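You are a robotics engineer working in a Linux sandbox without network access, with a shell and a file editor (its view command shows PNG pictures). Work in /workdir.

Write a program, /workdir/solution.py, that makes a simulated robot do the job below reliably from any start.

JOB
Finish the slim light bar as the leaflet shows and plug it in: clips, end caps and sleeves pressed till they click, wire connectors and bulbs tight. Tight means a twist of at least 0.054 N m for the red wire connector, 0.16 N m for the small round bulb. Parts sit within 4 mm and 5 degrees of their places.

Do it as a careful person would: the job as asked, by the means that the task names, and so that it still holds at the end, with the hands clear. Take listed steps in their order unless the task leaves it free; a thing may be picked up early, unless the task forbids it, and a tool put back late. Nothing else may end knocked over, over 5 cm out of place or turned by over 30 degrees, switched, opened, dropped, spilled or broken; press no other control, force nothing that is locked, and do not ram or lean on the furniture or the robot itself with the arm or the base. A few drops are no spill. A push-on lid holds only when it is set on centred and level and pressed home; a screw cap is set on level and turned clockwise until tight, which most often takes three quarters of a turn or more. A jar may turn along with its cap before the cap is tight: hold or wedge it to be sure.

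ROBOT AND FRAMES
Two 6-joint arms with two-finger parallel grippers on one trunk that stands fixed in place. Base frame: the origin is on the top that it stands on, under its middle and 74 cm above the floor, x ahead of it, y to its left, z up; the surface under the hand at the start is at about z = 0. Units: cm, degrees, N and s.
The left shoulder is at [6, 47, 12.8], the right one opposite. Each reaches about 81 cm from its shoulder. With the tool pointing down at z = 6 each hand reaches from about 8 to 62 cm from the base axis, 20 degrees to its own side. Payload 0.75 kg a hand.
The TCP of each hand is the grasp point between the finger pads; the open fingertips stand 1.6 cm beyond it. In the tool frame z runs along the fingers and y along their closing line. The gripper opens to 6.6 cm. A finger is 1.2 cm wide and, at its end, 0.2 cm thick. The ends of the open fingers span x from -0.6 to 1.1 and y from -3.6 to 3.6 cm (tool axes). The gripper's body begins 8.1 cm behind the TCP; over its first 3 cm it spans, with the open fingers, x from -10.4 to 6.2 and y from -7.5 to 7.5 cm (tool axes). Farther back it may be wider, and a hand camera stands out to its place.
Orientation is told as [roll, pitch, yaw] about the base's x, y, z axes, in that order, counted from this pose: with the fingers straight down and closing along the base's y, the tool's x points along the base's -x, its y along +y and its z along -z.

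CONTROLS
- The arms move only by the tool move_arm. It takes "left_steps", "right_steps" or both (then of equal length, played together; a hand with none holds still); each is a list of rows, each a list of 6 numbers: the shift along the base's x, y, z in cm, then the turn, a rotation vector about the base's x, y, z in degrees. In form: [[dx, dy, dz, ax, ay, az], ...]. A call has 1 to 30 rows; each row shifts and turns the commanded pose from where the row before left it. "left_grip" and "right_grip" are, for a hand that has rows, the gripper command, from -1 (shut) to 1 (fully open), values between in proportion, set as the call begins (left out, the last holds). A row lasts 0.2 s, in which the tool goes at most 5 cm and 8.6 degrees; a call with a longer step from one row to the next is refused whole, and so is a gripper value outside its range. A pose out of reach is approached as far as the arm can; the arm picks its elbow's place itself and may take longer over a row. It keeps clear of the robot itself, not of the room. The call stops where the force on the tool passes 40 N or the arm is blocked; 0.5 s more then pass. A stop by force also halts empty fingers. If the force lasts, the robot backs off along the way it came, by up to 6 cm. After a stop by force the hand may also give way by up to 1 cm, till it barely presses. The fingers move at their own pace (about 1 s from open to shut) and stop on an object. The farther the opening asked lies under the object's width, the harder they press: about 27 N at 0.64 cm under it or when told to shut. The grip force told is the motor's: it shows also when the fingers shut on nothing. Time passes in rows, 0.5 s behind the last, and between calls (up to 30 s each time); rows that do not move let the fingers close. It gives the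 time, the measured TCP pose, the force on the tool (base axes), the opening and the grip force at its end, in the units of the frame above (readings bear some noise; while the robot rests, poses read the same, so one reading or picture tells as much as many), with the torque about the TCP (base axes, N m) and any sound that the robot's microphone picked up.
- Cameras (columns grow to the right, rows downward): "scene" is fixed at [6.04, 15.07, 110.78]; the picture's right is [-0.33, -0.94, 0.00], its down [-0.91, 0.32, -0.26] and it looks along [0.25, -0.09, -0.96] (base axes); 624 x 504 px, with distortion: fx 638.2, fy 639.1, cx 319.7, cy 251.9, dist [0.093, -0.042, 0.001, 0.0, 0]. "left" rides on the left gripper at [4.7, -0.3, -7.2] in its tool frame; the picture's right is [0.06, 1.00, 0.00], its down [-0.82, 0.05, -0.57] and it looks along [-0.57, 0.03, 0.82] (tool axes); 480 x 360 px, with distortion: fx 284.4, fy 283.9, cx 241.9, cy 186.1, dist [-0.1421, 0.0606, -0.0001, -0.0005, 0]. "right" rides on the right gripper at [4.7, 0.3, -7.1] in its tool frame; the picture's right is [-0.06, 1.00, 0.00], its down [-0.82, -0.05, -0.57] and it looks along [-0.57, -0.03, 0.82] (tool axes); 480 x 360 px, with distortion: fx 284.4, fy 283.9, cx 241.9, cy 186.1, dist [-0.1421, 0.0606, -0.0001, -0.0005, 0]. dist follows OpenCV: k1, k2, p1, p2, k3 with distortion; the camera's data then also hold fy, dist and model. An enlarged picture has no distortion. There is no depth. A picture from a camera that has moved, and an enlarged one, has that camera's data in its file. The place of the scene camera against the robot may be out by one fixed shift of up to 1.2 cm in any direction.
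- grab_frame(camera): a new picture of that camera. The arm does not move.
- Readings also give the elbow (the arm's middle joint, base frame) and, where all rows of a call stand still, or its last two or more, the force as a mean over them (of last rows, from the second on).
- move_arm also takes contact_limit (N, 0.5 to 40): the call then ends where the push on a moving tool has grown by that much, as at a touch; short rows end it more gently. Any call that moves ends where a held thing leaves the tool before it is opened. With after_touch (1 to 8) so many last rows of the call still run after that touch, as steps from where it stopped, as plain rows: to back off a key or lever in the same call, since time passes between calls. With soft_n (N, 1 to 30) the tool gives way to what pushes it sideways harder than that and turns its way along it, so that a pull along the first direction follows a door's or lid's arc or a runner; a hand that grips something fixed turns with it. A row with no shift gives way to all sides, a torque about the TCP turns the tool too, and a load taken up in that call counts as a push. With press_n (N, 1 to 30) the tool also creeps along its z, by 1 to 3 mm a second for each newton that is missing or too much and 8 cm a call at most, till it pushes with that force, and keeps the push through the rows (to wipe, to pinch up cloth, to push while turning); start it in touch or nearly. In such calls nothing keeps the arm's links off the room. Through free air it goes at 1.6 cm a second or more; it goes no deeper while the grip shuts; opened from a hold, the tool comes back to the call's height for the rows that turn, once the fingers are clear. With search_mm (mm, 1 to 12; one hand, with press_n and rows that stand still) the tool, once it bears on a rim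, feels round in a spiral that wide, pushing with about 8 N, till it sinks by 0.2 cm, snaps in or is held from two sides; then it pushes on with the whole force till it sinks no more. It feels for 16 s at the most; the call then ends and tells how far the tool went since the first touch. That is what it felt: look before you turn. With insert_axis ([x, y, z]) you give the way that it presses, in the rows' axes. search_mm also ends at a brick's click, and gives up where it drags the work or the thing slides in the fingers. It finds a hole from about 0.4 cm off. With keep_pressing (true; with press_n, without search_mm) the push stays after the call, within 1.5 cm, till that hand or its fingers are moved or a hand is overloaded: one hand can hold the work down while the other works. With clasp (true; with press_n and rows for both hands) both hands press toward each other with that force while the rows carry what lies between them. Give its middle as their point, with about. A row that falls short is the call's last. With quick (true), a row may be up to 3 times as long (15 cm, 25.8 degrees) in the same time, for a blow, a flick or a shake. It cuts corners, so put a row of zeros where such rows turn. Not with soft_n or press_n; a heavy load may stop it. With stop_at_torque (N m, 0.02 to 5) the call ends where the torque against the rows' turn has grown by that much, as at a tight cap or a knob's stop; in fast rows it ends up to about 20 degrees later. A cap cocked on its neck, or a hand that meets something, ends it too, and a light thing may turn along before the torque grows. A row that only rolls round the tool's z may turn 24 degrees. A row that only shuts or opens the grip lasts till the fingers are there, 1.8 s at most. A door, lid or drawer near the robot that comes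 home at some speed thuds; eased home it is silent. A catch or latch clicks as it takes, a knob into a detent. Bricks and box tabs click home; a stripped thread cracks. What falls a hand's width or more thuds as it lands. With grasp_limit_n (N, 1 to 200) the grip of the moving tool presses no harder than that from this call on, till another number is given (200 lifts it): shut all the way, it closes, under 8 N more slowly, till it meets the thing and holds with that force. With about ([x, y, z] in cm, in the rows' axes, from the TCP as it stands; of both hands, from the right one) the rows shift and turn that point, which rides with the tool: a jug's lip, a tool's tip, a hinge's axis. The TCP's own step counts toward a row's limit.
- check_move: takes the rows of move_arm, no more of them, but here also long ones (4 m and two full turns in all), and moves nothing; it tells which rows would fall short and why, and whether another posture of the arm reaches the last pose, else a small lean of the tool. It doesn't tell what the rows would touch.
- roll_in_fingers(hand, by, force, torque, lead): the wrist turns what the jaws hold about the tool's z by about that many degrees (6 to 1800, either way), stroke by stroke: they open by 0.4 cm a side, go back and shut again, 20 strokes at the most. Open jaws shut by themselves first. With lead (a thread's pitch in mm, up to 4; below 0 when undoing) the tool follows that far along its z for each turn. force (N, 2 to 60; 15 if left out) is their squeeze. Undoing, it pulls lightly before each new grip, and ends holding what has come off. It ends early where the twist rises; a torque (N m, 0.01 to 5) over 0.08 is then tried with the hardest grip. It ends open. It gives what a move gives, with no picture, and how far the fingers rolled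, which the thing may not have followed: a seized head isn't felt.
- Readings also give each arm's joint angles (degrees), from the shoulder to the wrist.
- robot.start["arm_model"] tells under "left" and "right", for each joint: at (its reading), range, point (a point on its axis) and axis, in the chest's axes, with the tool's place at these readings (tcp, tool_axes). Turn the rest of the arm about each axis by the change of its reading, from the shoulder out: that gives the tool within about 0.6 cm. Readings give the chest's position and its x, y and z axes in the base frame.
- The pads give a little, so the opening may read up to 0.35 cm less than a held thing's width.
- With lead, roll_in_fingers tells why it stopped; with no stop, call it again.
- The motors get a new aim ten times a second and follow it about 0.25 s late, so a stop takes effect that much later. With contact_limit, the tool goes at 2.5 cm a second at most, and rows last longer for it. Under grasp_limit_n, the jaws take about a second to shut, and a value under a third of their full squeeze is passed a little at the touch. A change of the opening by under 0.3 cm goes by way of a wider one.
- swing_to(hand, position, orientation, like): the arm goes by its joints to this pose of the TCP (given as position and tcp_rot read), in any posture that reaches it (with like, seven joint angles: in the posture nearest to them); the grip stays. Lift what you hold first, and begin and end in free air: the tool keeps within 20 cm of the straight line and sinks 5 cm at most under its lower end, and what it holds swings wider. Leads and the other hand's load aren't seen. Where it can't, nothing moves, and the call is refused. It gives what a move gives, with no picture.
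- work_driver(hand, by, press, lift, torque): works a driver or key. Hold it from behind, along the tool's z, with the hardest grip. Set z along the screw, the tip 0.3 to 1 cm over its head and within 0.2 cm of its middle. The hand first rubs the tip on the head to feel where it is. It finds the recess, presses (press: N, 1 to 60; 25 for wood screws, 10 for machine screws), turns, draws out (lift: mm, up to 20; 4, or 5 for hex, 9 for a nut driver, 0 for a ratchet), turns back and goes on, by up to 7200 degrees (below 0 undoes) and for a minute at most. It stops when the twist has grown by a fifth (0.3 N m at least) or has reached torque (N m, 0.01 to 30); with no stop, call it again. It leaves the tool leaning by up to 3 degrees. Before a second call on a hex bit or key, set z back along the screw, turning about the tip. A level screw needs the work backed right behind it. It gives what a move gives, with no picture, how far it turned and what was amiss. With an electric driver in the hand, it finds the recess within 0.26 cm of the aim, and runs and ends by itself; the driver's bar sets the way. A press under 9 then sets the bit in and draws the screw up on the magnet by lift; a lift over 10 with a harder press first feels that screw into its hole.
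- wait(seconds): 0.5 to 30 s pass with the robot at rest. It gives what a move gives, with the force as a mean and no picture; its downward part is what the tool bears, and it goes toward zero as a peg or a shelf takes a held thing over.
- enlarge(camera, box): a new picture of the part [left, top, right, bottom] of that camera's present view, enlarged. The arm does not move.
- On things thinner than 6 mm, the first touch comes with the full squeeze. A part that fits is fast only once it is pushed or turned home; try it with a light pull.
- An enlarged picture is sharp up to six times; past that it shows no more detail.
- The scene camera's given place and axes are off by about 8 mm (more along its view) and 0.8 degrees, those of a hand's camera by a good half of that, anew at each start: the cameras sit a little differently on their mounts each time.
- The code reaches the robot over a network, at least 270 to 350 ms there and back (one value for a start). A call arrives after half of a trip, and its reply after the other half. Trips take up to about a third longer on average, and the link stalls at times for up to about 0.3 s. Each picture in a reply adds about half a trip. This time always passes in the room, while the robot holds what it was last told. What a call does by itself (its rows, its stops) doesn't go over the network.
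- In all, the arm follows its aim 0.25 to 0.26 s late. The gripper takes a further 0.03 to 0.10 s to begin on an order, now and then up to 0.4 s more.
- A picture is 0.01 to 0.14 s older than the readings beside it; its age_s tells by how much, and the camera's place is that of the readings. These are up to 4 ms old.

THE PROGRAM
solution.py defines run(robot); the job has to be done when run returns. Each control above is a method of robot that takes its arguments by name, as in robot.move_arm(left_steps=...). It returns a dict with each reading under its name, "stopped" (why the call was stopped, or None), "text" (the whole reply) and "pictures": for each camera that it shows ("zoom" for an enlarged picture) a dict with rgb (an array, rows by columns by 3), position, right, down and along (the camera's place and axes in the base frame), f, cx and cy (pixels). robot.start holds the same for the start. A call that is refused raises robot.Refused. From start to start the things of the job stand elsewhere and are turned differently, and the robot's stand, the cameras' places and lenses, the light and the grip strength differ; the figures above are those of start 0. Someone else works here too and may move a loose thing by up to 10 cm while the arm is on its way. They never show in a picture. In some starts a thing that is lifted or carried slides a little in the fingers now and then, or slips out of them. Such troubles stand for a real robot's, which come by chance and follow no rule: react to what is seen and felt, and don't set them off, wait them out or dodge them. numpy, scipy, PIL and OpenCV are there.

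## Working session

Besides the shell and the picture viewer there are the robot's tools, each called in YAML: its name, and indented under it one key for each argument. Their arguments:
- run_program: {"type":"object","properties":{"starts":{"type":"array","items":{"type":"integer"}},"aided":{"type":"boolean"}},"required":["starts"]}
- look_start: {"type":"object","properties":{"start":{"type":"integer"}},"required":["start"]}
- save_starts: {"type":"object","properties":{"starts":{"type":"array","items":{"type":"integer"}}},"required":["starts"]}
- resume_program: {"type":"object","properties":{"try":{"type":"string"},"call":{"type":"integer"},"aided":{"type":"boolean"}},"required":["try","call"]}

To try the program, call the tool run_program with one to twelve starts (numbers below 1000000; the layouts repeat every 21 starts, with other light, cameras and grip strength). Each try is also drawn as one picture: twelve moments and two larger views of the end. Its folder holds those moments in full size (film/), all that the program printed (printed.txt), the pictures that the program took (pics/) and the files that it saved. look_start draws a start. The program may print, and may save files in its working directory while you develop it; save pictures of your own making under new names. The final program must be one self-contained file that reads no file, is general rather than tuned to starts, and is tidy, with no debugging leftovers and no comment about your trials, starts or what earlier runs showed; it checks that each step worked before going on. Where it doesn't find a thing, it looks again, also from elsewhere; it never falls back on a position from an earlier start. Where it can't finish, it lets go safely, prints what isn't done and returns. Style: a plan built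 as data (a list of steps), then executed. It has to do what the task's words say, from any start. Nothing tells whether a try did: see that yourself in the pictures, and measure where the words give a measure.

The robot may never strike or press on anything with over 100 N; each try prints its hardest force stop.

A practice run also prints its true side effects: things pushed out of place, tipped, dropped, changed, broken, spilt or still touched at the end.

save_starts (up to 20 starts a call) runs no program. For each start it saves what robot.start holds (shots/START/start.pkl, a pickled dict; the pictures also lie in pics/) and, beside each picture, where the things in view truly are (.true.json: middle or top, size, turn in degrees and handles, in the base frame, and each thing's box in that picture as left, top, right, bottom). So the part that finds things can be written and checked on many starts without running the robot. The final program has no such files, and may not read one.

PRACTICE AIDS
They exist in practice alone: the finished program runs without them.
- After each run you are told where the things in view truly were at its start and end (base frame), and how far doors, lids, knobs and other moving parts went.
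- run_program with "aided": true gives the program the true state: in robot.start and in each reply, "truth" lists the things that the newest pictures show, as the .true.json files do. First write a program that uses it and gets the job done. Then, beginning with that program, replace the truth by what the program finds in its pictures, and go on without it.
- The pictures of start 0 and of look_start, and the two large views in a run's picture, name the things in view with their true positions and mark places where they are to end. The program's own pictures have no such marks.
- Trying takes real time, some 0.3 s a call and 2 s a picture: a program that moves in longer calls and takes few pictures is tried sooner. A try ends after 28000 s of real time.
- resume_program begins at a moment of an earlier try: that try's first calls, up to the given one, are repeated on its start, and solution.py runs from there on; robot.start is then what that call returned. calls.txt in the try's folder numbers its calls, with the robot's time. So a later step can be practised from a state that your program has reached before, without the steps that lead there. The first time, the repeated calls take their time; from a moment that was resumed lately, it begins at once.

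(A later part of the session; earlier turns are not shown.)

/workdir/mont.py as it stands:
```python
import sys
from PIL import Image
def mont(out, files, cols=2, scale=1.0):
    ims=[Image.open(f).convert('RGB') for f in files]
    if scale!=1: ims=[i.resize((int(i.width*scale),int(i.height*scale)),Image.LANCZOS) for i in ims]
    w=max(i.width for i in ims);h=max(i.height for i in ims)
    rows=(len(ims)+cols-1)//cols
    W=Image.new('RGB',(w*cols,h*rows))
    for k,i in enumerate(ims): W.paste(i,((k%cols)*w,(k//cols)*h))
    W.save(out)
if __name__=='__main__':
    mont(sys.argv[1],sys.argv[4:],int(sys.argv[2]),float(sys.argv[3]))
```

run_program:
  starts: [0]
  aided: true

```text
start 0: the program ran to its end; ended at 70 s after 62 calls; force stops 0; side effects: none; picture: runs/003_start0/film.png
truly, at the start (base frame, cm): brass cover middle [22.2, 0.8, 2.2], turned 91.0 degrees; yellow cord clip middle [18.5, 34.2, 1.0], turned 158.0 degrees; red wire connector middle [15.9, 13.4, 1.2], turned -175.0 degrees; black end cap middle [42.7, 33.4, 2.7], turned 101.0 degrees; yellow cord clip middle [30.3, 26.0, 1.9], turned -90.0 degrees; red wire connector middle [29.8, 23.0, 2.1], turned 94.0 degrees; brass sleeve middle [48.2, -7.4, 2.0], turned -109.0 degrees; small round bulb middle [43.3, 40.5, 4.0], turned -109.0 degrees; brass sleeve middle [45.8, -15.2, 2.0], turned -90.0 degrees; small round bulb middle [48.0, 23.2, 4.9], turned -160.0 degrees; brass sleeve middle [45.8, -23.5, 2.0], turned -90.0 degrees; small round bulb middle [46.7, 14.3, 4.9], turned 106.0 degrees; brass sleeve middle [45.8, -31.8, 2.0], turned -90.0 degrees; small round bulb middle [49.2, 5.2, 4.9], turned -11.0 degrees; light bar plug middle [23.6, -32.9,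 1.7], turned 180.0 degrees; light bar kit board middle [36.3, -3.5, 1.2], turned -90.0 degrees
truly, at the end (base frame, cm): brass cover middle [22.2, 0.8, 2.2], turned 91.0 degrees; yellow cord clip middle [18.5, 34.2, 1.0], turned 158.0 degrees; red wire connector middle [15.9, 13.4, 1.2], turned -175.0 degrees; black end cap middle [42.7, 33.4, 2.7], turned 101.0 degrees; yellow cord clip middle [30.3, 26.0, 1.9], turned -90.0 degrees; red wire connector middle [29.8, 23.0, 2.1], turned 94.0 degrees; brass sleeve middle [48.2, -7.4, 2.0], turned -109.0 degrees; small round bulb middle [43.3, 40.5, 4.0], turned -109.0 degrees; brass sleeve middle [45.8, -15.2, 2.0], turned -90.0 degrees; small round bulb middle [48.0, 23.2, 4.9], turned -160.0 degrees; brass sleeve middle [45.8, -23.5, 2.0], turned -90.0 degrees; small round bulb middle [46.7, 14.3, 4.9], turned 106.0 degrees; brass sleeve middle [45.8, -31.8, 2.0], turned -90.0 degrees; small round bulb middle [49.2, 5.2, 4.9], turned -11.0 degrees; light bar plug middle [23.6, -32.9, 1.7], turned 180.0 degrees; light bar kit board middle [36.3, -3.5, 1.2], turned -90.0 degrees
: None, 'text': 'left hand would fall short: row 1, 2 (row 1: the arm is stretched; short by 3.7 cm and 0.0 degrees; no clear posture reaches the last pose from here)', 'left hand would fall short': 'row 1, 2 (row 1: the arm is stretched; short by 3.7 cm and 0.0 degrees; no clear posture reaches the last pose from here)', 'truth': [{'name': 'brass cover', 'centre': [22.2, 0.8, 2.2], 'size': [46.4, 5.8, 3.6], 'yaw': 91.0, 'tilt': 9, 'foot_top_z': [0.0, 4.5]}, {'name': 'yellow cord clip', 'centre': [18.5, 34.2, 1.0], 'size': [1.4, 2.4, 1.9], 'yaw': 158.0, 'tilt': 0, 'foot_top_z': [0.0, 1.9]}, {'name': 'red wire connector', 'centre': [15.9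, 13.4, 1.2], 'size': [1.4, 1.4, 2.4], 'yaw': -175.0, 'tilt': 0, 'foot_top_z': [0.0, 2.4]}, {'name': 'black end cap', 'centre': [42.7, 33.4, 2.7], 'size': [1.6, 5.8, 3.6], 'yaw': 101.0, 'tilt': 0, 'foot_top_z': [0.9, 4.5]}, {'name': 'yellow cord clip', 'centre': [30.3, 26.0, 1.9], 'size': [1.4, 2.4, 1.9], 'yaw': -90.0, 'tilt': 0, 'foot_top_z': [0.9, 2.8]}, {'name': 'red wire connector', 'centre': [29.8, 23.0, 2.1], 'size': [1.4, 1.4, 2.4], 'yaw': 94.0, 'tilt': 0, 'foot_top_z': [0.9, 3.3]}, {'name': 'brass sleeve', 'centre': [48.2, -7.4, 2.0], 'size': [5.0, 5.0, 2.2], 'yaw': -109.0, 'tilt': 0, 'foot_top_z': [0.9, 3.2]}, {'name': 'small round bulb', 'centre': [43.3, 40.5, 4.0], 'size': [5.2, 5.2, 7.9], 'yaw': -109.0, 'tilt': 0, 'foot_top_z': [0.0, 7.9]}, {'name': 'brass sleeve', 'centre': [45.8, -15.2, 2.0], 'size': [5.0, 5.0, 2.2], 'yaw': -90.0, 'tilt': 0, 'foot_top_z': [0.9, 3.2]}, {'name': 'small round bulb', 'centre': [48.0, 23.2, 4.9], 'size': [5.2, 5.2, 7.9], 'yaw': -160.0, 'tilt': 0, 'foot_top_z': [0.9, 8.8]}, {'name': 'brass sleeve', 'centre': [45.8, -23.5, 2.0], 'size': [5.0, 5.0, 2.2], 'yaw': -90.0, 'tilt': 0, 'foot_top_z': [0.9, 3.2]}, {'name': 'small round bulb', 'centre': [46.7, 14.3, 4.9], 'size': [5.2, 5.2, 7.9], 'yaw': 106.0, 'tilt': 0, 'foot_top_z': [0.9, 8.8]}, {'name': 'brass sleeve', 'centre': [45.8, -31.8, 2.0], 'size': [5.0, 5.0, 2.2], 'yaw': -90.0, 'tilt': 0, 'foot_top_z': [0.9, 3.2]}, {'name': 'small round bulb', 'centre': [49.2, 5.2, 4.9], 'size': [5.2, 5.2, 7.9], 'yaw': -11.0, 'tilt': 0, 'foot_top_z': [0.9, 8.8]}, {'name': 'light bar plug', 'centre': [23.6, -32.9, 1.7], 'size': [2.3, 1.5, 5.0], 'yaw': 180.0, 'tilt': 90, 'foot_top_z': [0.9, 2.4]}, {'name': 'light bar kit board', 'centre': [36.3, -3.5, 1.2], 'size': [76.0, 30.0, 2.3], 'yaw': -90.0,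 'tilt': 0, 'foot_top_z': [0.0, 2.3]}], 'pictures': {}}
```

```bash
cd /workdir; cat runs/003*/printed.txt | cut -c1-700
```

```text
/workdir/runs/003_start0 2
[0, 0, 0, 0, 0, 0] 1 0 t 1.4 err [-0.01  0.    0.02] rot [0.7, 0.6, 0.0] F [-6.3, 9.0, -5.8] q [52.3, 19.4, 0.0, 63.4, 0.1, 98.1, 52.2] None 0.97
[-8, 0, -8, 0, 0, 0] 6 0 t 3.5 err [ 0.24 -0.05 -0.58] rot [1.6, 0.9, 0.0] F [9.5, -14.1, 2.2] q [61.0, 12.2, 0.0, 90.4, 0.1, 79.2, 60.9] None 1.45
[0, 0, 0, 0, 0, 0] 1 0 t 4.6 err [ 0.11 -0.07 -0.63] rot [1.6, 0.9, 0.0] F [8.8, -14.7, 2.3] q [61.2, 12.1, 0.0, 90.7, 0.1, 79.0, 61.1] None 0.6
[0, 0, 0, 0, 0, 0] 5 0 t 6.5 err [ 0.08 -0.05 -0.63] rot [1.6, 0.9, 0.0] F [7.4, -13.6, 1.2] q [61.2, 12.0, 0.0, 90.8, 0.1, 79.0, 61.1] None 0.84
[0.1, 0, 0, 0, 0, 0] 1 0 t 7.6 err [-0.03 -0.04 -0.62] rot [1.6, 0.9, 0.0] F [4.8, -9.8, 0.1] q [61.2, 12.0, 0.0, 90.8, 0.1, 79.0, 61.1] None 1.4
[0.1, 0, 0, 0, 0, 0] 1 0 t 8.7 err [-0.13 -0.03 -0.61] rot [1.6, 0.9, 0.0] F [5.1, -9.7, -0.2] q [61.2, 12.0, 0.0, 90.8, 0.1, 79.0, 61.1] None 0.66
[0.1, 0, 0, 0, 0, 0] 1 0 t 9.8 err [-0.19  0.   -0.59] rot [1.5, 0.9, 0.0] F [5.5, -7.7, 0.3] q [61.1, 12.0, 0.0, 90.8, 0.1, 79.0, 61.1] None 0.69
[0.1, 0, 0, 0, 0, 0] 1 0 t 10.9 err [-0.14  0.11 -0.57] rot [1.5, 0.9, 0.1] F [2.4, -4.8, -3.4] q [60.9, 11.9, 0.0, 90.8, 0.1, 79.0, 60.9] None 0.74
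[0.1, 0, 0, 0, 0, 0] 1 0 t 12.0 err [-0.17  0.12 -0.53] rot [1.5, 0.8, 0.1] F [0.2, 0.1, -5.0] q [60.8, 11.9, 0.0, 90.8, 0.1, 79.0, 60.8] None 0.72
[0.1, 0, 0, 0, 0, 0] 1 0 t 13.1 err [-0.19  0.13 -0.51] rot [1.4, 0.8, 0.1] F [0.6, -0.8, -3.8] q [60.6, 11.9, 0.0, 90.8, 0.1, 79.0, 60.7] None 1.17
[-0.1, 0, 0, 0, 0, 0] 1 0 t 14.2 err [-0.08  0.13 -0.49] rot [1.4, 0.8, 0.1] F [3.3, -4.9, -2.0] q [60.6, 11.9, 0.0, 90.8, 0.1, 79.0, 60.7] None 0.63
[-0.1, 0, 0, 0, 0, 0] 1 0 t 15.3 err [ 0.02  0.13 -0.47] rot [1.3, 0.8, 0.1] F [5.1, -7.9, -0.5] q [60.6, 11.8, 0.0, 90.8, 0.1, 79.0, 60.7] None 0.64
[-0.1, 0, 0, 0, 0, 0] 1 0 t 16.4 err [-0.    0.09 -0.46] rot [1.3, 0.8, 0.0] F [6.2, -8.4, -1.1] q [60.8, 11.8, 0.0, 90.8, 0.1, 79.0, 60.7] None 0.6
[-0.1, 0, 0, 0, 0, 0] 1 0 t 17.5 err [ 0.09  0.09 -0.45] rot [1.3, 0.8, 0.0] F [5.3, -7.7, -0.7] q [60.8, 11.8, 0.0, 90.8, 0.1, 79.0, 60.7] None 0.57
[-0.1, 0, 0, 0, 0, 0] 1 0 t 18.6 err [ 0.13  0.08 -0.43] rot [1.3, 0.8, 0.0] F [6.9, -10.0, 1.4] q [60.9, 11.8, 0.0, 90.8, 0.1, 79.0, 60.9] None 1.32
[-0.1, 0, 0, 0, 0, 0] 1 0 t 19.7 err [ 0.08  0.   -0.4 ] rot [1.3, 0.7, 0.0] F [8.5, -13.9, 2.1] q [61.2, 11.7, 0.0, 90.8, 0.1, 79.0, 61.1] None 0.56
[-0.1, 0, 0, 0, 0, 0] 1 0 t 20.9 err [ 0.16  0.01 -0.4 ] rot [1.3, 0.8, 0.0] F [7.5, -12.2, 1.3] q [61.2, 11.7, 0.0, 90.9, 0.1, 79.0, 61.1] None 0.92
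[-0.1, 0, 0, 0, 0, 0] 1 0 t 22.1 err [ 0.13 -0.02 -0.43] rot [1.4, 0.8, 0.0] F [8.3, -14.0, 1.9] q [61.4, 11.7, 0.0, 90.9, 0.1, 79.0, 61.3] None 0.8
[-0.1, 0, 0, 0, 0, 0] 1 0 t 23.2 err [ 0.11  0.05 -0.53] rot [1.5, 0.9, 0.0] F [8.9, -15.0, 2.6] q [61.5, 11.6, 0.0, 91.2, 0.1, 79.0, 61.4] None 0.81
[-0.1, 0, 0, 0, 0, 0] 1 0 t 24.4 err [ 0.07  0.03 -0.58] rot [1.6, 0.9, 0.0] F [8.8, -15.0, 3.0] q [61.6, 11.5, 0.0, 91.4, 0.1, 78.9, 61.6] None 1.08
[0, 0.2, 0, 0, 0, 0] 1 0 t 25.4 err [-0.01 -0.04 -0.56] rot [1.6, 0.9, 0.0] F [8.6, -15.2, 1.3] q [61.7, 11.3, 0.0, 91.7, 0.1, 78.8, 61.6] None 0.53
[0, 0.2, 0, 0, 0, 0] 1 0 t 26.5 err [-0.07 -0.1  -0.56] rot [1.6, 0.9, 0.1] F [6.9, -16.3, 2.5] q [61.6, 11.0, 0.0, 92.1, 0.1, 78.7, 61.6] None 0.75
[0, 0.2, 0, 0, 0, 0] 1 0 t 27.6 err [-0.09 -0.08 -0.58] rot [1.6, 0.9, 0.1] F [8.1, -16.3, 2.1] q [61.5, 10.6, 0.0, 92.6, 0.1, 78.6, 61.5] None 0.82
[0, 0.2, 0, 0, 0, 0] 1 0 t 28.7 err [-0.09 -0.07 -0.54] rot [1.6, 0.9, 0.1] F [8.3, -15.0, 2.4] q [61.4, 10.2, 0.0, 93.1, 0.1, 78.5, 61.4] None 0.81
[0, 0.2, 0, 0, 0, 0] 1 0 t 29.9 err [-0.14 -0.12 -0.49] rot [1.6, 0.9, 0.1] F [8.2, -15.6, 2.8] q [61.3, 10.0, 0.0, 93.4, 0.1, 78.4, 61.4] None 1.18
[0, 0.2, 0, 0, 0, 0] 1 0 t 31.0 err [-0.14 -0.13 -0.49] rot [1.5, 0.9, 0.1] F [7.3, -15.5, 1.5] q [61.2, 9.6, 0.0, 93.8, 0.1, 78.3, 61.2] None 0.85
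[0, -0.2, 0, 0, 0, 0] 1 0 t 32.0 err [-0.14  0.08 -0.49] rot [1.5, 0.9, 0.1] F [3.4, -6.1, -0.5] q [61.2, 9.6, 0.0, 93.9, 0.1, 78.3, 61.2] None 0.74
[0, -0.2, 0, 0, 0, 0] 1 0 t 33.1 err [-0.14  0.27 -0.46] rot [1.5, 0.8, 0.1] F [-2.2, 2.4, -6.5] q [61.2, 9.6, 0.0, 93.9, 0.1, 78.3, 61.2] None 0.47
[0, -0.2, 0, 0, 0, 0] 1 0 t 34.2 err [-0.08  0.33 -0.26] rot [1.2, 0.7, 0.1] F [-2.4, 6.9, -6.7] q [61.2, 9.6, 0.0, 93.5, 0.1, 78.3, 61.2] None 0.48
[0, -0.2, 0, 0, 0, 0] 1 0 t 35.3 err [-0.11  0.42 -0.17] rot [1.0, 0.6, 0.0] F [-3.5, 8.5, -6.3] q [61.3, 9.6, 0.0, 93.3, 0.1, 78.3, 61.3] None 1.27
[0, -0.2, 0, 0, 0, 0] 1 0 t 36.3 err [-0.1   0.38  0.14] rot [0.7, 0.4, 0.0] F [-4.7, 10.8, -6.1] q [61.5, 9.6, 0.0, 92.7, 0.0, 78.5, 61.4] None 0.73
[0, -0.2, 0, 0, 0, 0] 1 0 t 37.4 err [-0.09  0.34  0.41] rot [0.3, 0.2, 0.0] F [-6.6, 13.1, -5.3] q [61.6, 9.6, 0.0, 92.2, 0.0, 78.6, 61.6] None 0.72
[0, -0.2, 0, 0, 0, 0] 1 0 t 38.6 err [-0.09  0.41  0.42] rot [0.2, 0.1, 0.0] F [-7.0, 13.4, -5.3] q [61.7, 9.7, 0.0, 92.0, 0.0, 78.6, 61.7] None 0.78
[0, -0.2, 0, 0, 0, 0] 1 0 t 39.6 err [-0.16  0.4   0.4 ] rot [0.3, 0.1, 0.0] F [-6.3, 14.6, -5.8] q [61.9, 10.0, 0.0, 91.6, 0.0, 78.7, 61.9] None 0.68
[0, 0, 0.2, 0, 0, 0] 1 0 t 40.7 err [-0.11  0.39  0.42] rot [0.3, 0.2, 0.0] F [-6.3, 13.5, -5.0] q [61.9, 10.0, 0.0, 91.1, 0.0, 79.2, 61.9] None 1.49
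[0, 0, 0.2, 0, 0, 0] 1 0 t 41.9 err [-0.12  0.34  0.4 ] rot [0.3, 0.2, 0.0] F [-6.4, 14.4, -5.6] q [61.9, 10.1, 0.0, 90.8, 0.0, 79.5, 61.9] None 0.58
[0, 0, 0.2, 0, 0, 0] 1 0 t 43.0 err [-0.15  0.39  0.22] rot [0.5, 0.3, 0.0] F [-5.4, 11.2, -5.4] q [62.0, 10.1, 0.0, 90.7, 0.0, 79.8, 61.9] None 0.62
[0, 0, 0.2, 0, 0, 0] 1 0 t 44.0 err [-0.14  0.31  0.2 ] rot [0.5, 0.2, 0.0] F [-6.2, 13.3, -5.7] q [62.0, 10.1, 0.0, 90.3, 0.0, 80.2, 61.9] None 0.9
[0, 0, 0.2, 0, 0, 0] 1 0 t 45.1 err [-0.11  0.29  0.23] rot [0.5, 0.2, 0.0] F [-7.0, 12.8, -5.7] q [62.0, 10.1, 0.0, 89.8, 0.0, 80.6, 61.9] None 0.93
[0, 0, 0.2, 0, 0, 0] 1 0 t 46.2 err [-0.12  0.3   0.17] rot [0.6, 0.3, 0.0] F [-5.2, 12.0, -6.2] q [62.0, 10.1, 0.0, 89.5, 0.0, 81.0, 61.9] None 1.19
[0, 0, 0.2, 0, 0, 0] 1 0 t 47.3 err [-0.11  0.32  0.09] rot [0.6, 0.3, 0.0] F [-5.4, 10.3, -6.4] q [62.0, 10.1, 0.0, 89.3, 0.0, 81.3, 61.9] None 0.59
[0, 0, 0.2, 0, 0, 0] 1 0 t 48.4 err [-0.1   0.31  0.07] rot [0.7, 0.4, 0.0] F [-5.3, 10.4, -6.4] q [62.0, 10.1, 0.0, 89.0, 0.0, 81.7, 61.9] None 0.68
[0, 0, -0.2, 0, 0, 0] 1 0 t 49.5 err [-0.09  0.28  0.3 ] rot [0.7, 0.4, 0.0] F [-2.9, 6.1, -3.2] q [62.0, 10.1, 0.0, 89.0, 0.0, 81.7, 61.9] None 0.78
[0, 0, -0.2, 0, 0, 0] 1 0 t 50.6 err [-0.06  0.24  0.49] rot [0.5, 0.3, 0.0] F [-0.8, 2.1, 1.1] q [62.0, 10.1, 0.0, 88.9, 0.0, 81.5, 61.9] None 0.8
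[0, 0, -0.2, 0, 0, 0] 1 0 t 51.7 err [-0.01  0.08  0.67] rot [0.1, 0.1, 0.0] F [2.9, -5.0, 6.2] q [62.0, 10.2, 0.0, 88.9, 0.0, 81.1, 61.9] None 1.52
[0, 0, -0.2, 0, 0, 0] 1 0 t 52.7 err [0.   0.07 0.69] rot [0.0, 0.0, 0.0] F [2.5, -4.7, 5.9] q [62.0, 10.2, 0.0, 89.3, 0.0, 80.6, 61.9] None 0.74
[0, 0, -0.2, 0, 0, 0] 1 0 t 53.8 err [-0.03  0.09  0.75] rot [0.0, 0.0, 0.0] F [3.0, -5.2, 5.5] q [62.0, 10.2, 0.0, 89.5, 0.0, 80.3, 61.9] None 0.7
[0, 0, -0.2, 0, 0, 0] 1 0 t 55.0 err [-0.03  0.13  0.71] rot [0.0, 0.0, 0.0] F [2.2, -4.3, 6.0] q [62.0, 10.2, 0.0, 90.0, 0.0, 79.9, 61.9] None 0.86
[0, 0, -0.2, 0, 0, 0] 1 0 t 56.1 err [-0.01  0.09  0.86] rot [-0.1, -0.1, 0.0] F [1.2, -3.6, 6.3] q [62.0, 10.2, 0.0, 90.1, 0.0, 79.7, 61.9] None 0.69
[0, 0, -0.2, 0, 0, 0] 1 0 t 57.1 err [-0.01  0.1   0.85] rot [-0.1, -0.1, 0.0] F [1.7, -3.1, 6.5] q [62.0, 10.2, 0.0, 90.5, 0.0, 79.2, 61.9] None 1.49
[0, 0, 0, 0, 0, 1] 1 0 t 58.2 err [0.01 0.13 0.76] rot [-0.1, -0.3, 1.0] F [3.3, -2.5, 5.9] q [62.0, 10.2, 0.0, 90.6, -0.2, 79.1, 63.0] None 0.86
[0, 0, 0, 0, 0, 1] 1 0 t 59.3 err [-0.05  0.07  0.74] rot [-0.1, 0.0, 1.7] F [-1.8, 1.5, 3.0] q [62.0, 10.2, 0.0, 90.6, 0.1, 79.0, 63.7] None 0.92
[0, 0, 0, 0, 0, 1] 1 0 t 60.4 err [0.   0.11 0.71] rot [0.0, -0.2, 2.7] F [-0.7, 1.6, 3.4] q [62.0, 10.3, 0.0, 90.6, -0.1, 79.0, 64.7] None 0.8
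[0, 0, 0, 0, 0, 1] 1 0 t 61.6 err [-0.08  0.07  0.69] rot [-0.1, 0.0, 3.7] F [-1.0, 1.8, 2.9] q [62.0, 10.3, 0.0, 90.6, 0.1, 79.0, 65.7] None 0.74
[0, 0, 0, 0, 1, 0] 1 0 t 62.6 err [-0.19  0.19  0.59] rot [0.3, 0.7, 3.9] F [-7.1, 10.2, -3.1] q [61.9, 10.4, 0.0, 90.6, 0.6, 79.5, 65.6] None 1.32
[0, 0, 0, 0, 1, 0] 1 0 t 63.7 err [-0.23  0.26  0.49] rot [0.3, 1.7, 3.9] F [-7.0, 12.2, -4.5] q [61.4, 10.6, 0.0, 90.6, 1.5, 79.8, 65.0] None 0.81
[0, 0, 0, 0, 1, 0] 1 0 t 64.8 err [-0.23  0.29  0.37] rot [0.3, 2.8, 3.9] F [-8.1, 13.7, -5.7] q [60.9, 10.9, 0.0, 90.4, 2.5, 80.2, 64.3] None 0.77
[0, 0, 0, 0, 1, 0] 1 0 t 66.0 err [-0.23  0.33  0.42] rot [0.7, 3.9, 3.9] F [-7.8, 13.2, -6.0] q [60.5, 11.4, 0.0, 89.7, 3.3, 81.3, 63.8] None 0.93
[0, 0, 0, 0, 0, 0] 1 0 t 67.4 err [-0.17  0.29  0.45] rot [0.7, 4.1, 4.0] F [-7.3, 12.8, -5.0] q [60.3, 11.5, 0.0, 89.5, 3.5, 81.4, 63.7] None 1.12
t: 67.4
left_position: [24.96, 11.25, 15.35]
left_tcp_rot: [0.7, 4.1, 4.0]
left_force: [-7.3, 12.8, -5.0]
left_mean force: [-8.07, 13.37, -5.12]
left_ft_torque: [-0.25, -0.19, 0.01]
left_finger_gap: 3.29
left_grasp_force: 0.0
left_joint angles: [60.3, 11.5, 0.0, 89.5, 3.5, 81.4, 63.7]
left_elbow: [11.77, 36.52, 40.91]
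right_position: [29.88, -19.16, 28.36]
right_tcp_rot: [-0.4, 0.2, 0.2]
right_force: [-0.9, -0.7, -0.1]
right_mean force: [-0.07, -0.03, 0.23]
right_ft_torque: [0.01, 0.01, -0.01]
right_finger_gap: 6.6
right_grasp_force: 0.0
right_joint angles: [49.5, 2.8, 0.0, 75.9, -0.1, 101.7, 49.2]
right_elbow: [10.88, -41.47, 42.73]
left joints allow a turn about the tool's z of: [230.0, -110.0]
chest position: [-0.01, 0.01, 12.79]
chest axes: [[1.0, 0.0, 0.0], [0.0, 1.0, 0.0], [0.0, 0.0, 1.0]]
taken dict_keys(['stopped', 'text', 'taken', 'truth', 'pictures'])
t: 69.8
left_position: [24.99, 11.21, 15.39]
left_tcp_rot: [0.6, 4.1, 4.0]
left_force: [-6.8, 10.3, -3.6]
left_mean force: [-7.11, 11.25, -4.14]
left_ft_torque: [-0.21, -0.1, 0.02]
left_finger_gap: 3.29
left_grasp_force: 0.1
left_joint angles: [60.3, 11.5, 0.0, 89.4, 3.5, 81.4, 63.7]
left_elbow: [11.96, 36.81, 40.83]
right_position: [29.88, -19.16, 28.36]
right_tcp_rot: [-0.4, 0.2, 0.2]
right_force: [-0.6, 0.3, 0.3]
right_mean force: [-0.04, 0.05, -0.11]
right_ft_torque: [0.0, 0.04, 0.01]
right_finger_gap: 6.6
right_grasp_force: 0.0
right_joint angles: [49.5, 2.8, 0.0, 75.9, -0.1, 101.7, 49.2]
right_elbow: [10.88, -41.47, 42.73]
chest position: [-0.01, 0.01, 12.79]
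chest axes: [[1.0, 0.0, 0.0], [0.0, 1.0, 0.0], [0.0, 0.0, 1.0]]
{'stopped': None, 'text': 'left hand would fall short: row 1, 2 (row 1: the arm is stretched; short by 3.7 cm and 0.0 degrees; no clear posture reaches the last pose from here)', 'left hand would fall short': 'row 1, 2 (row 1: the arm is stretched; short by 3.7 cm and 0.0 degrees; no clear posture reaches the last pose from here)', 'truth': [{'name': 'brass cover', 'centre': [22.2, 0.8, 2.2], 'size': [46.4, 5.8, 3.6], 'yaw': 91.0, 'tilt': 9, 'foot_top_z': [0.0, 4.5]}, {'name': 'yellow cord clip', 'centre': [18.5, 34.2, 1.0], 'size': [1.4, 2.4, 1.9], 'yaw': 158.0, 'tilt': 0, 'foot_top_z': [0.0, 1.9]}, {'name': 'red wire connector', 'centre': [15.9, 13.4, 1.2], 'size': [1.4, 1.4, 2.4], 'yaw': 
```

```bash
mkdir -p /workdir/dev && cd /workdir/dev && cat > base0.py <<'E'
import numpy as np, pickle, time, math
from scipy.spatial.transform import Rotation as Rot
np.set_printoptions(precision=2, suppress=True, linewidth=200)
R0=np.diag([-1.,1.,-1.])
def rv(v): return Rot.from_rotvec(np.asarray(v,float),degrees=True).as_matrix()
def tovec(R): return Rot.from_matrix(R).as_rotvec(degrees=True)
def rpy(a): return Rot.from_euler('xyz',a,degrees=True).as_matrix()@R0
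class Dev:
    def __init__(s,robot,cmd=None):
        s.r=robot; s.log=[]; s.last=robot.start
        s.cmd=cmd or {h:[np.array(robot.start[h+'_position'],float),rpy(robot.start[h+'_tcp_rot'])] for h in('left','right')}
        s.rec('start',{},robot.start)
    def rec(s,name,kw,r):
        if 't' in r: s.last=r
        s.log.append(dict(name=name,kw=kw,r={k:v for k,v in r.items()},last={k:v for k,v in s.last.items() if k not in('pictures','text','truth')},cmd={h:[a.copy() for a in c] for h,c in s.cmd.items()}))
    def call(s,name,**kw):
        r=getattr(s.r,name)(**kw); s.rec(name,kw,r); return r
    def go(s,h,p=None,R=None,step=3.,tail=0,grip=None,astep=7.,**kw):
        p0,Ra=s.cmd[h]
        p=p0 if p is None else np.array(p,float); R=Ra if R is None else (rpy(R) if len(np.shape(R))==1 else R)
        d=p-p0; w=tovec(R@Ra.T)
        n=max(1,math.ceil(np.linalg.norm(d)/step),math.ceil(np.linalg.norm(w)/astep))
        rows=[list(d/n)+list(w/n)]*n+[[0.]*6]*tail
        s.cmd[h]=[p.copy(),R.copy()]
        if grip is not None: kw[h+'_grip']=grip
        while rows:
            r=s.call('move_arm',**{h+'_steps':rows[:30]},**kw); rows=rows[30:]
            if r['stopped']: print('STOP',r['stopped']); break
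        for k in r:
            if 'reach' in k or 'sound' in k or 'heard' in k: print(k,r[k])
        return r
    def pic(s,cam,box=None):
        r=s.call('grab_frame',camera=cam) if box is None else s.call('enlarge',camera=cam,box=[int(b) for b in box])
        return list(r['pictures'].values())[0]
    def save(s):
        pickle.dump(s.log,open('log.pkl','wb'))
def project(pic,P):
    P=np.atleast_2d(P)-pic['position']
    x=P@pic['right'];y=P@pic['down'];z=P@pic['along']
    x=x/z;y=y/z
    if 'dist' in pic:
        k1,k2,p1,p2,k3=pic['dist']; r2=x*x+y*y; g=1+k1*r2+k2*r2*r2+k3*r2**3
        x,y=x*g+2*p1*x*y+p2*(r2+2*x*x),y*g+p1*(r2+2*y*y)+2*p2*x*y
    return np.c_[pic['f']*x+pic['cx'],pic.get('fy',pic['f'])*y+pic['cy']]
E
cat > e1.py <<'E'
def run(robot):
    d=Dev(robot)
    def around(h,P,w=120):
        pic=d.pic(h); u,v=project(pic,P)[0]
        u=np.clip(u,w/2,480-w/2); v=np.clip(v,w*3/8,360-w*3/8)
        d.pic(h,[u-w/2,v-w*3/8,u+w/2,v+w*3/8])
    d.go('right',[24,-38,26],[0,0,0])
    for p in ([35,20,13],[35,10,13],[33,0,13]):
        d.go('left',p,[0,0,0],tail=2); d.pic('left'); d.pic('left',[120,0,360,180])
    d.go('left',[33,25,16],[0,0,0])
    d.go('left',[28,25,8],[0,0,0],tail=2); around('left',[30,24.5,2],200)
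    d.go('left',[36,33,14],[0,0,0]); d.go('left',[36,33,14],[0,0,50],tail=2); around('left',[42.7,33.4,2.7],200)
    d.go('left',[25,35,24],[0,0,0])
    for p in ([33,-4,13],[35,-14,13],[35,-24,13],[35,-34,13],[44,-28,11],[23,-33,9]):
        d.go('right',[p[0],p[1],15],[0,0,0]); d.go('right',p,[0,0,0],tail=2); d.pic('right'); d.pic('right',[120,0,360,180])
    d.save()
E
cat > mk.sh <<'E'
#!/bin/bash
cd /workdir/dev; cat "$@" > ../solution.py; python3 -m py_compile ../solution.py && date
E
chmod +x mk.sh; ./mk.sh base0.py e1.py
```

```text
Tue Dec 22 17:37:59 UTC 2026
```

run_program:
  starts: [0]
  aided: true

```text
start 0: the program ran to its end; ended at 55 s after 43 calls; force stops 0; side effects: none; picture: runs/004_start0/film.png
truly, at the start (base frame, cm): brass cover middle [22.2, 0.8, 2.2], turned 91.0 degrees; yellow cord clip middle [18.5, 34.2, 1.0], turned 158.0 degrees; red wire connector middle [15.9, 13.4, 1.2], turned -175.0 degrees; black end cap middle [42.7, 33.4, 2.7], turned 101.0 degrees; yellow cord clip middle [30.3, 26.0, 1.9], turned -90.0 degrees; red wire connector middle [29.8, 23.0, 2.1], turned 94.0 degrees; brass sleeve middle [48.2, -7.4, 2.0], turned -109.0 degrees; small round bulb middle [43.3, 40.5, 4.0], turned -109.0 degrees; brass sleeve middle [45.8, -15.2, 2.0], turned -90.0 degrees; small round bulb middle [48.0, 23.2, 4.9], turned -160.0 degrees; brass sleeve middle [45.8, -23.5, 2.0], turned -90.0 degrees; small round bulb middle [46.7, 14.3, 4.9], turned 106.0 degrees; brass sleeve middle [45.8, -31.8, 2.0], turned -90.0 degrees; small round bulb middle [49.2, 5.2, 4.9], turned -11.0 degrees; light bar plug middle [23.6, -32.9, 1.7], turned 180.0 degrees; light bar kit board middle [36.3, -3.5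, 1.2], turned -90.0 degrees
truly, at the end (base frame, cm): brass cover middle [22.2, 0.8, 2.2], turned 91.0 degrees; yellow cord clip middle [18.5, 34.2, 1.0], turned 158.0 degrees; red wire connector middle [15.9, 13.4, 1.2], turned -175.0 degrees; black end cap middle [42.7, 33.4, 2.7], turned 101.0 degrees; yellow cord clip middle [30.3, 26.0, 1.9], turned -90.0 degrees; red wire connector middle [29.8, 23.0, 2.1], turned 94.0 degrees; black end cap middle [50.4, -37.6, 2.7], turned 65.0 degrees; brass sleeve middle [48.2, -7.4, 2.0], turned -109.0 degrees; small round bulb middle [43.3, 40.5, 4.0], turned -109.0 degrees; brass sleeve middle [45.8, -15.2, 2.0], turned -90.0 degrees; small round bulb middle [48.0, 23.2, 4.9], turned -160.0 degrees; brass sleeve middle [45.8, -23.5, 2.0], turned -90.0 degrees; small round bulb middle [46.7, 14.3, 4.9], turned 106.0 degrees; brass sleeve middle [45.8, -31.8, 2.0], turned -90.0 degrees; small round bulb middle [49.2, 5.2, 4.9], turned -11.0 degrees; light bar plug middle [23.6, -32.9, 1.7], turned 180.0 degrees
```

```bash
cd /workdir; ls runs/004*/pics/*.png | tr '\n' ' '; P=runs/004_start0/pics; python3 mont.py pics/a.png 4 1 $(ls $P/*.png | tail -n +4 | head -12); python3 mont.py pics/b.png 4 1 $(ls $P/*.png | tail -n +16 | head -12)
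```

```text
runs/004_start0/pics/000_left.png runs/004_start0/pics/000_right.png runs/004_start0/pics/000_scene.png runs/004_start0/pics/003_left.png runs/004_start0/pics/004_zoom.png runs/004_start0/pics/007_left.png runs/004_start0/pics/008_zoom.png runs/004_start0/pics/011_left.png runs/004_start0/pics/012_zoom.png runs/004_start0/pics/016_left.png runs/004_start0/pics/017_zoom.png runs/004_start0/pics/021_left.png runs/004_start0/pics/022_zoom.png runs/004_start0/pics/027_right.png runs/004_start0/pics/028_zoom.png runs/004_start0/pics/032_right.png runs/004_start0/pics/033_zoom.png runs/004_start0/pics/036_right.png runs/004_start0/pics/037_zoom.png runs/004_start0/pics/041_right.png runs/004_start0/pics/042_zoom.png runs/004_start0/pics/046_right.png runs/004_start0/pics/047_zoom.png runs/004_start0/pics/051_right.png runs/004_start0/pics/052_zoom.png 
```

View /workdir/pics/a.png

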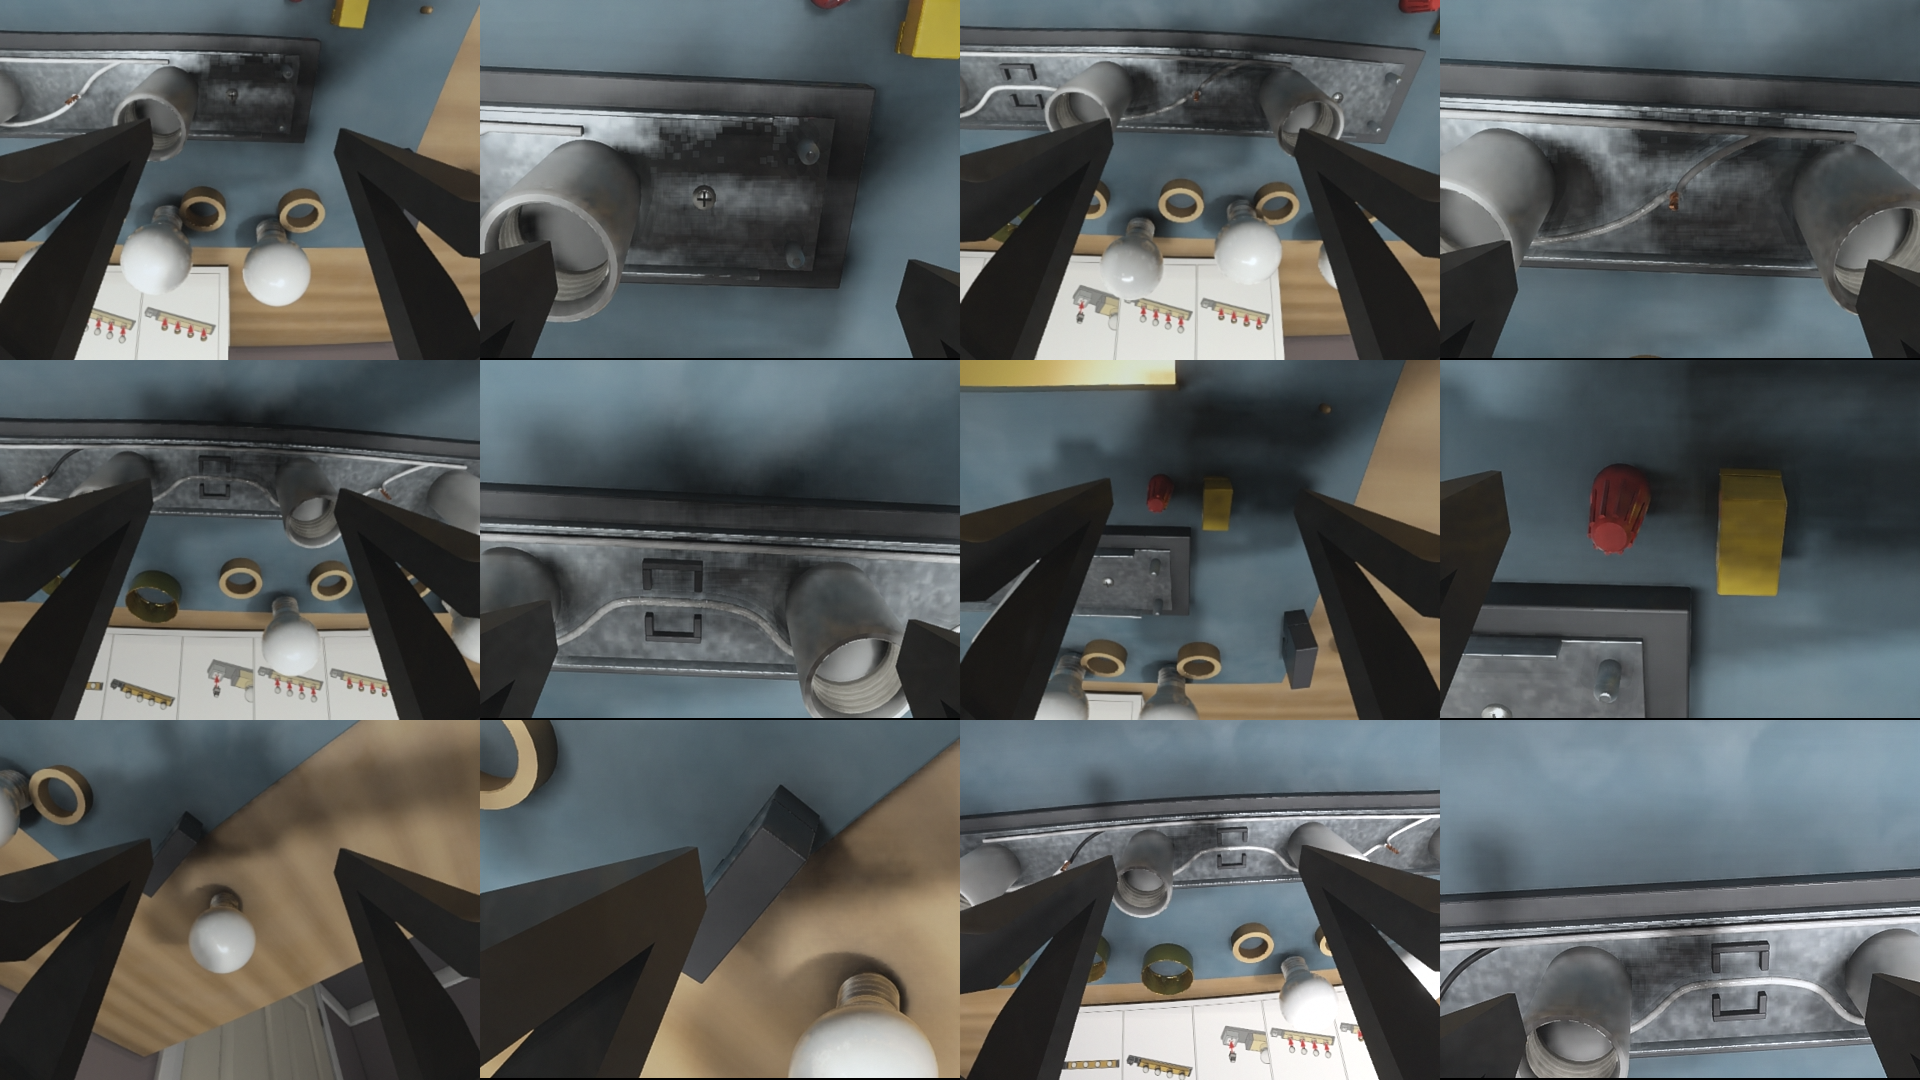

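View /workdir/pics/b.png

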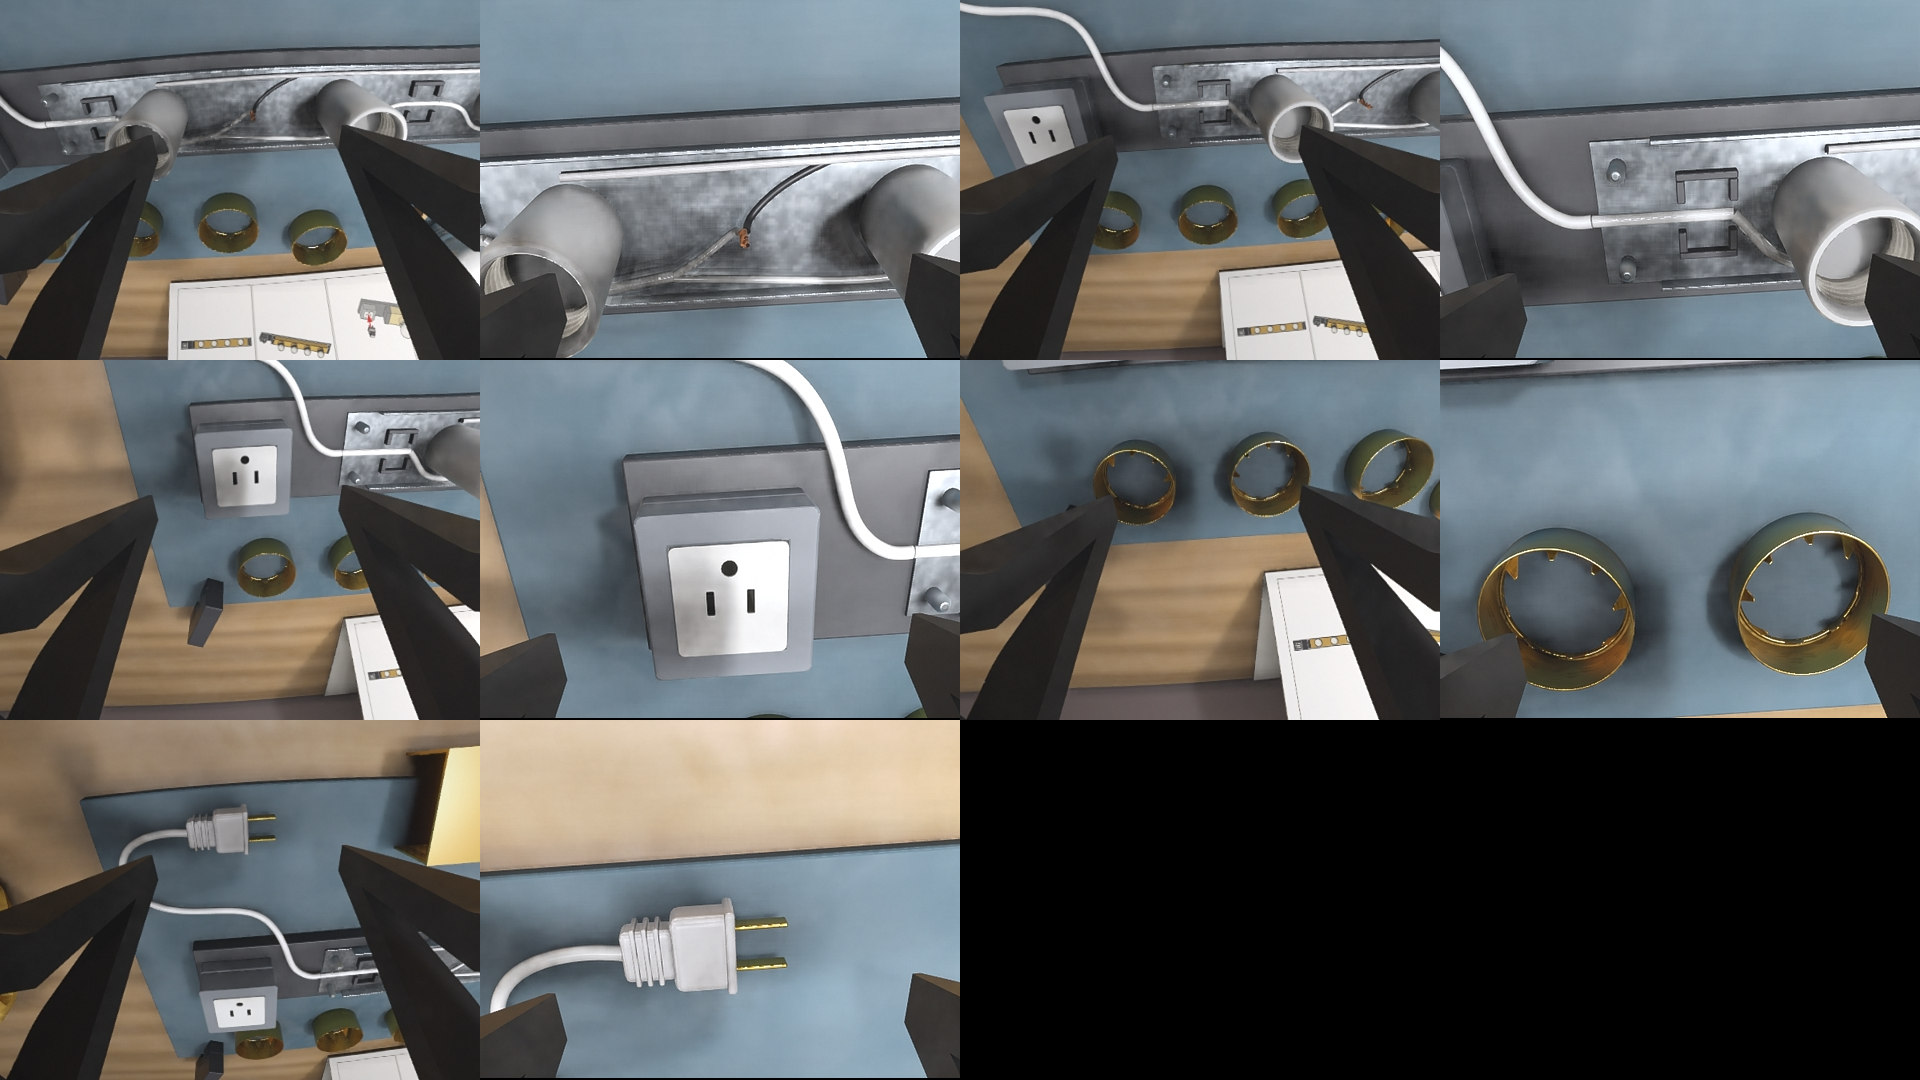

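```bash
cd /workdir/dev && cat > e2.py <<'E'
def run(robot):
    d=Dev(robot)
    d.go('left',[22,50,28],[0,0,30]); d.go('right',[22,-50,28],[0,0,-30])
    d.go('left',[20,68,28],[0,0,60]); d.go('right',[20,-68,28],[0,0,-60])
    r=d.call('grab_frame',camera='scene'); pic=r['pictures']['scene']; T=r['truth']
    plug=[t for t in T if 'plug' in t['name']][0]
    y0=plug['centre'][1]+32.9; x0=plug['centre'][0]-23.6
    def z(P,w=104):
        u,v=project(pic,P)[0]; h=w*504/624
        u=np.clip(u,w/2,624-w/2); v=np.clip(v,h/2,504-h/2)
        d.pic('scene',[u-w/2,v-h/2,u+w/2,v+h/2])
    for y in (18,6,-6,-19,-32): z([35.8+x0,y+y0,3])
    for t in T:
        if any(k in t['name'] for k in('cap','clip','plug')) or ('bulb' in t['name'] and t['tilt']>30): z(t['centre'])
        if 'cover' in t['name']:
            a=np.radians(t['yaw'])
            for sg in(-1,1): z(np.array(t['centre'])+sg*18*np.array([np.cos(a),np.sin(a),0]))
    d.save()
E
./mk.sh base0.py e2.py
```

```text
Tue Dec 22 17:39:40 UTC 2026
```

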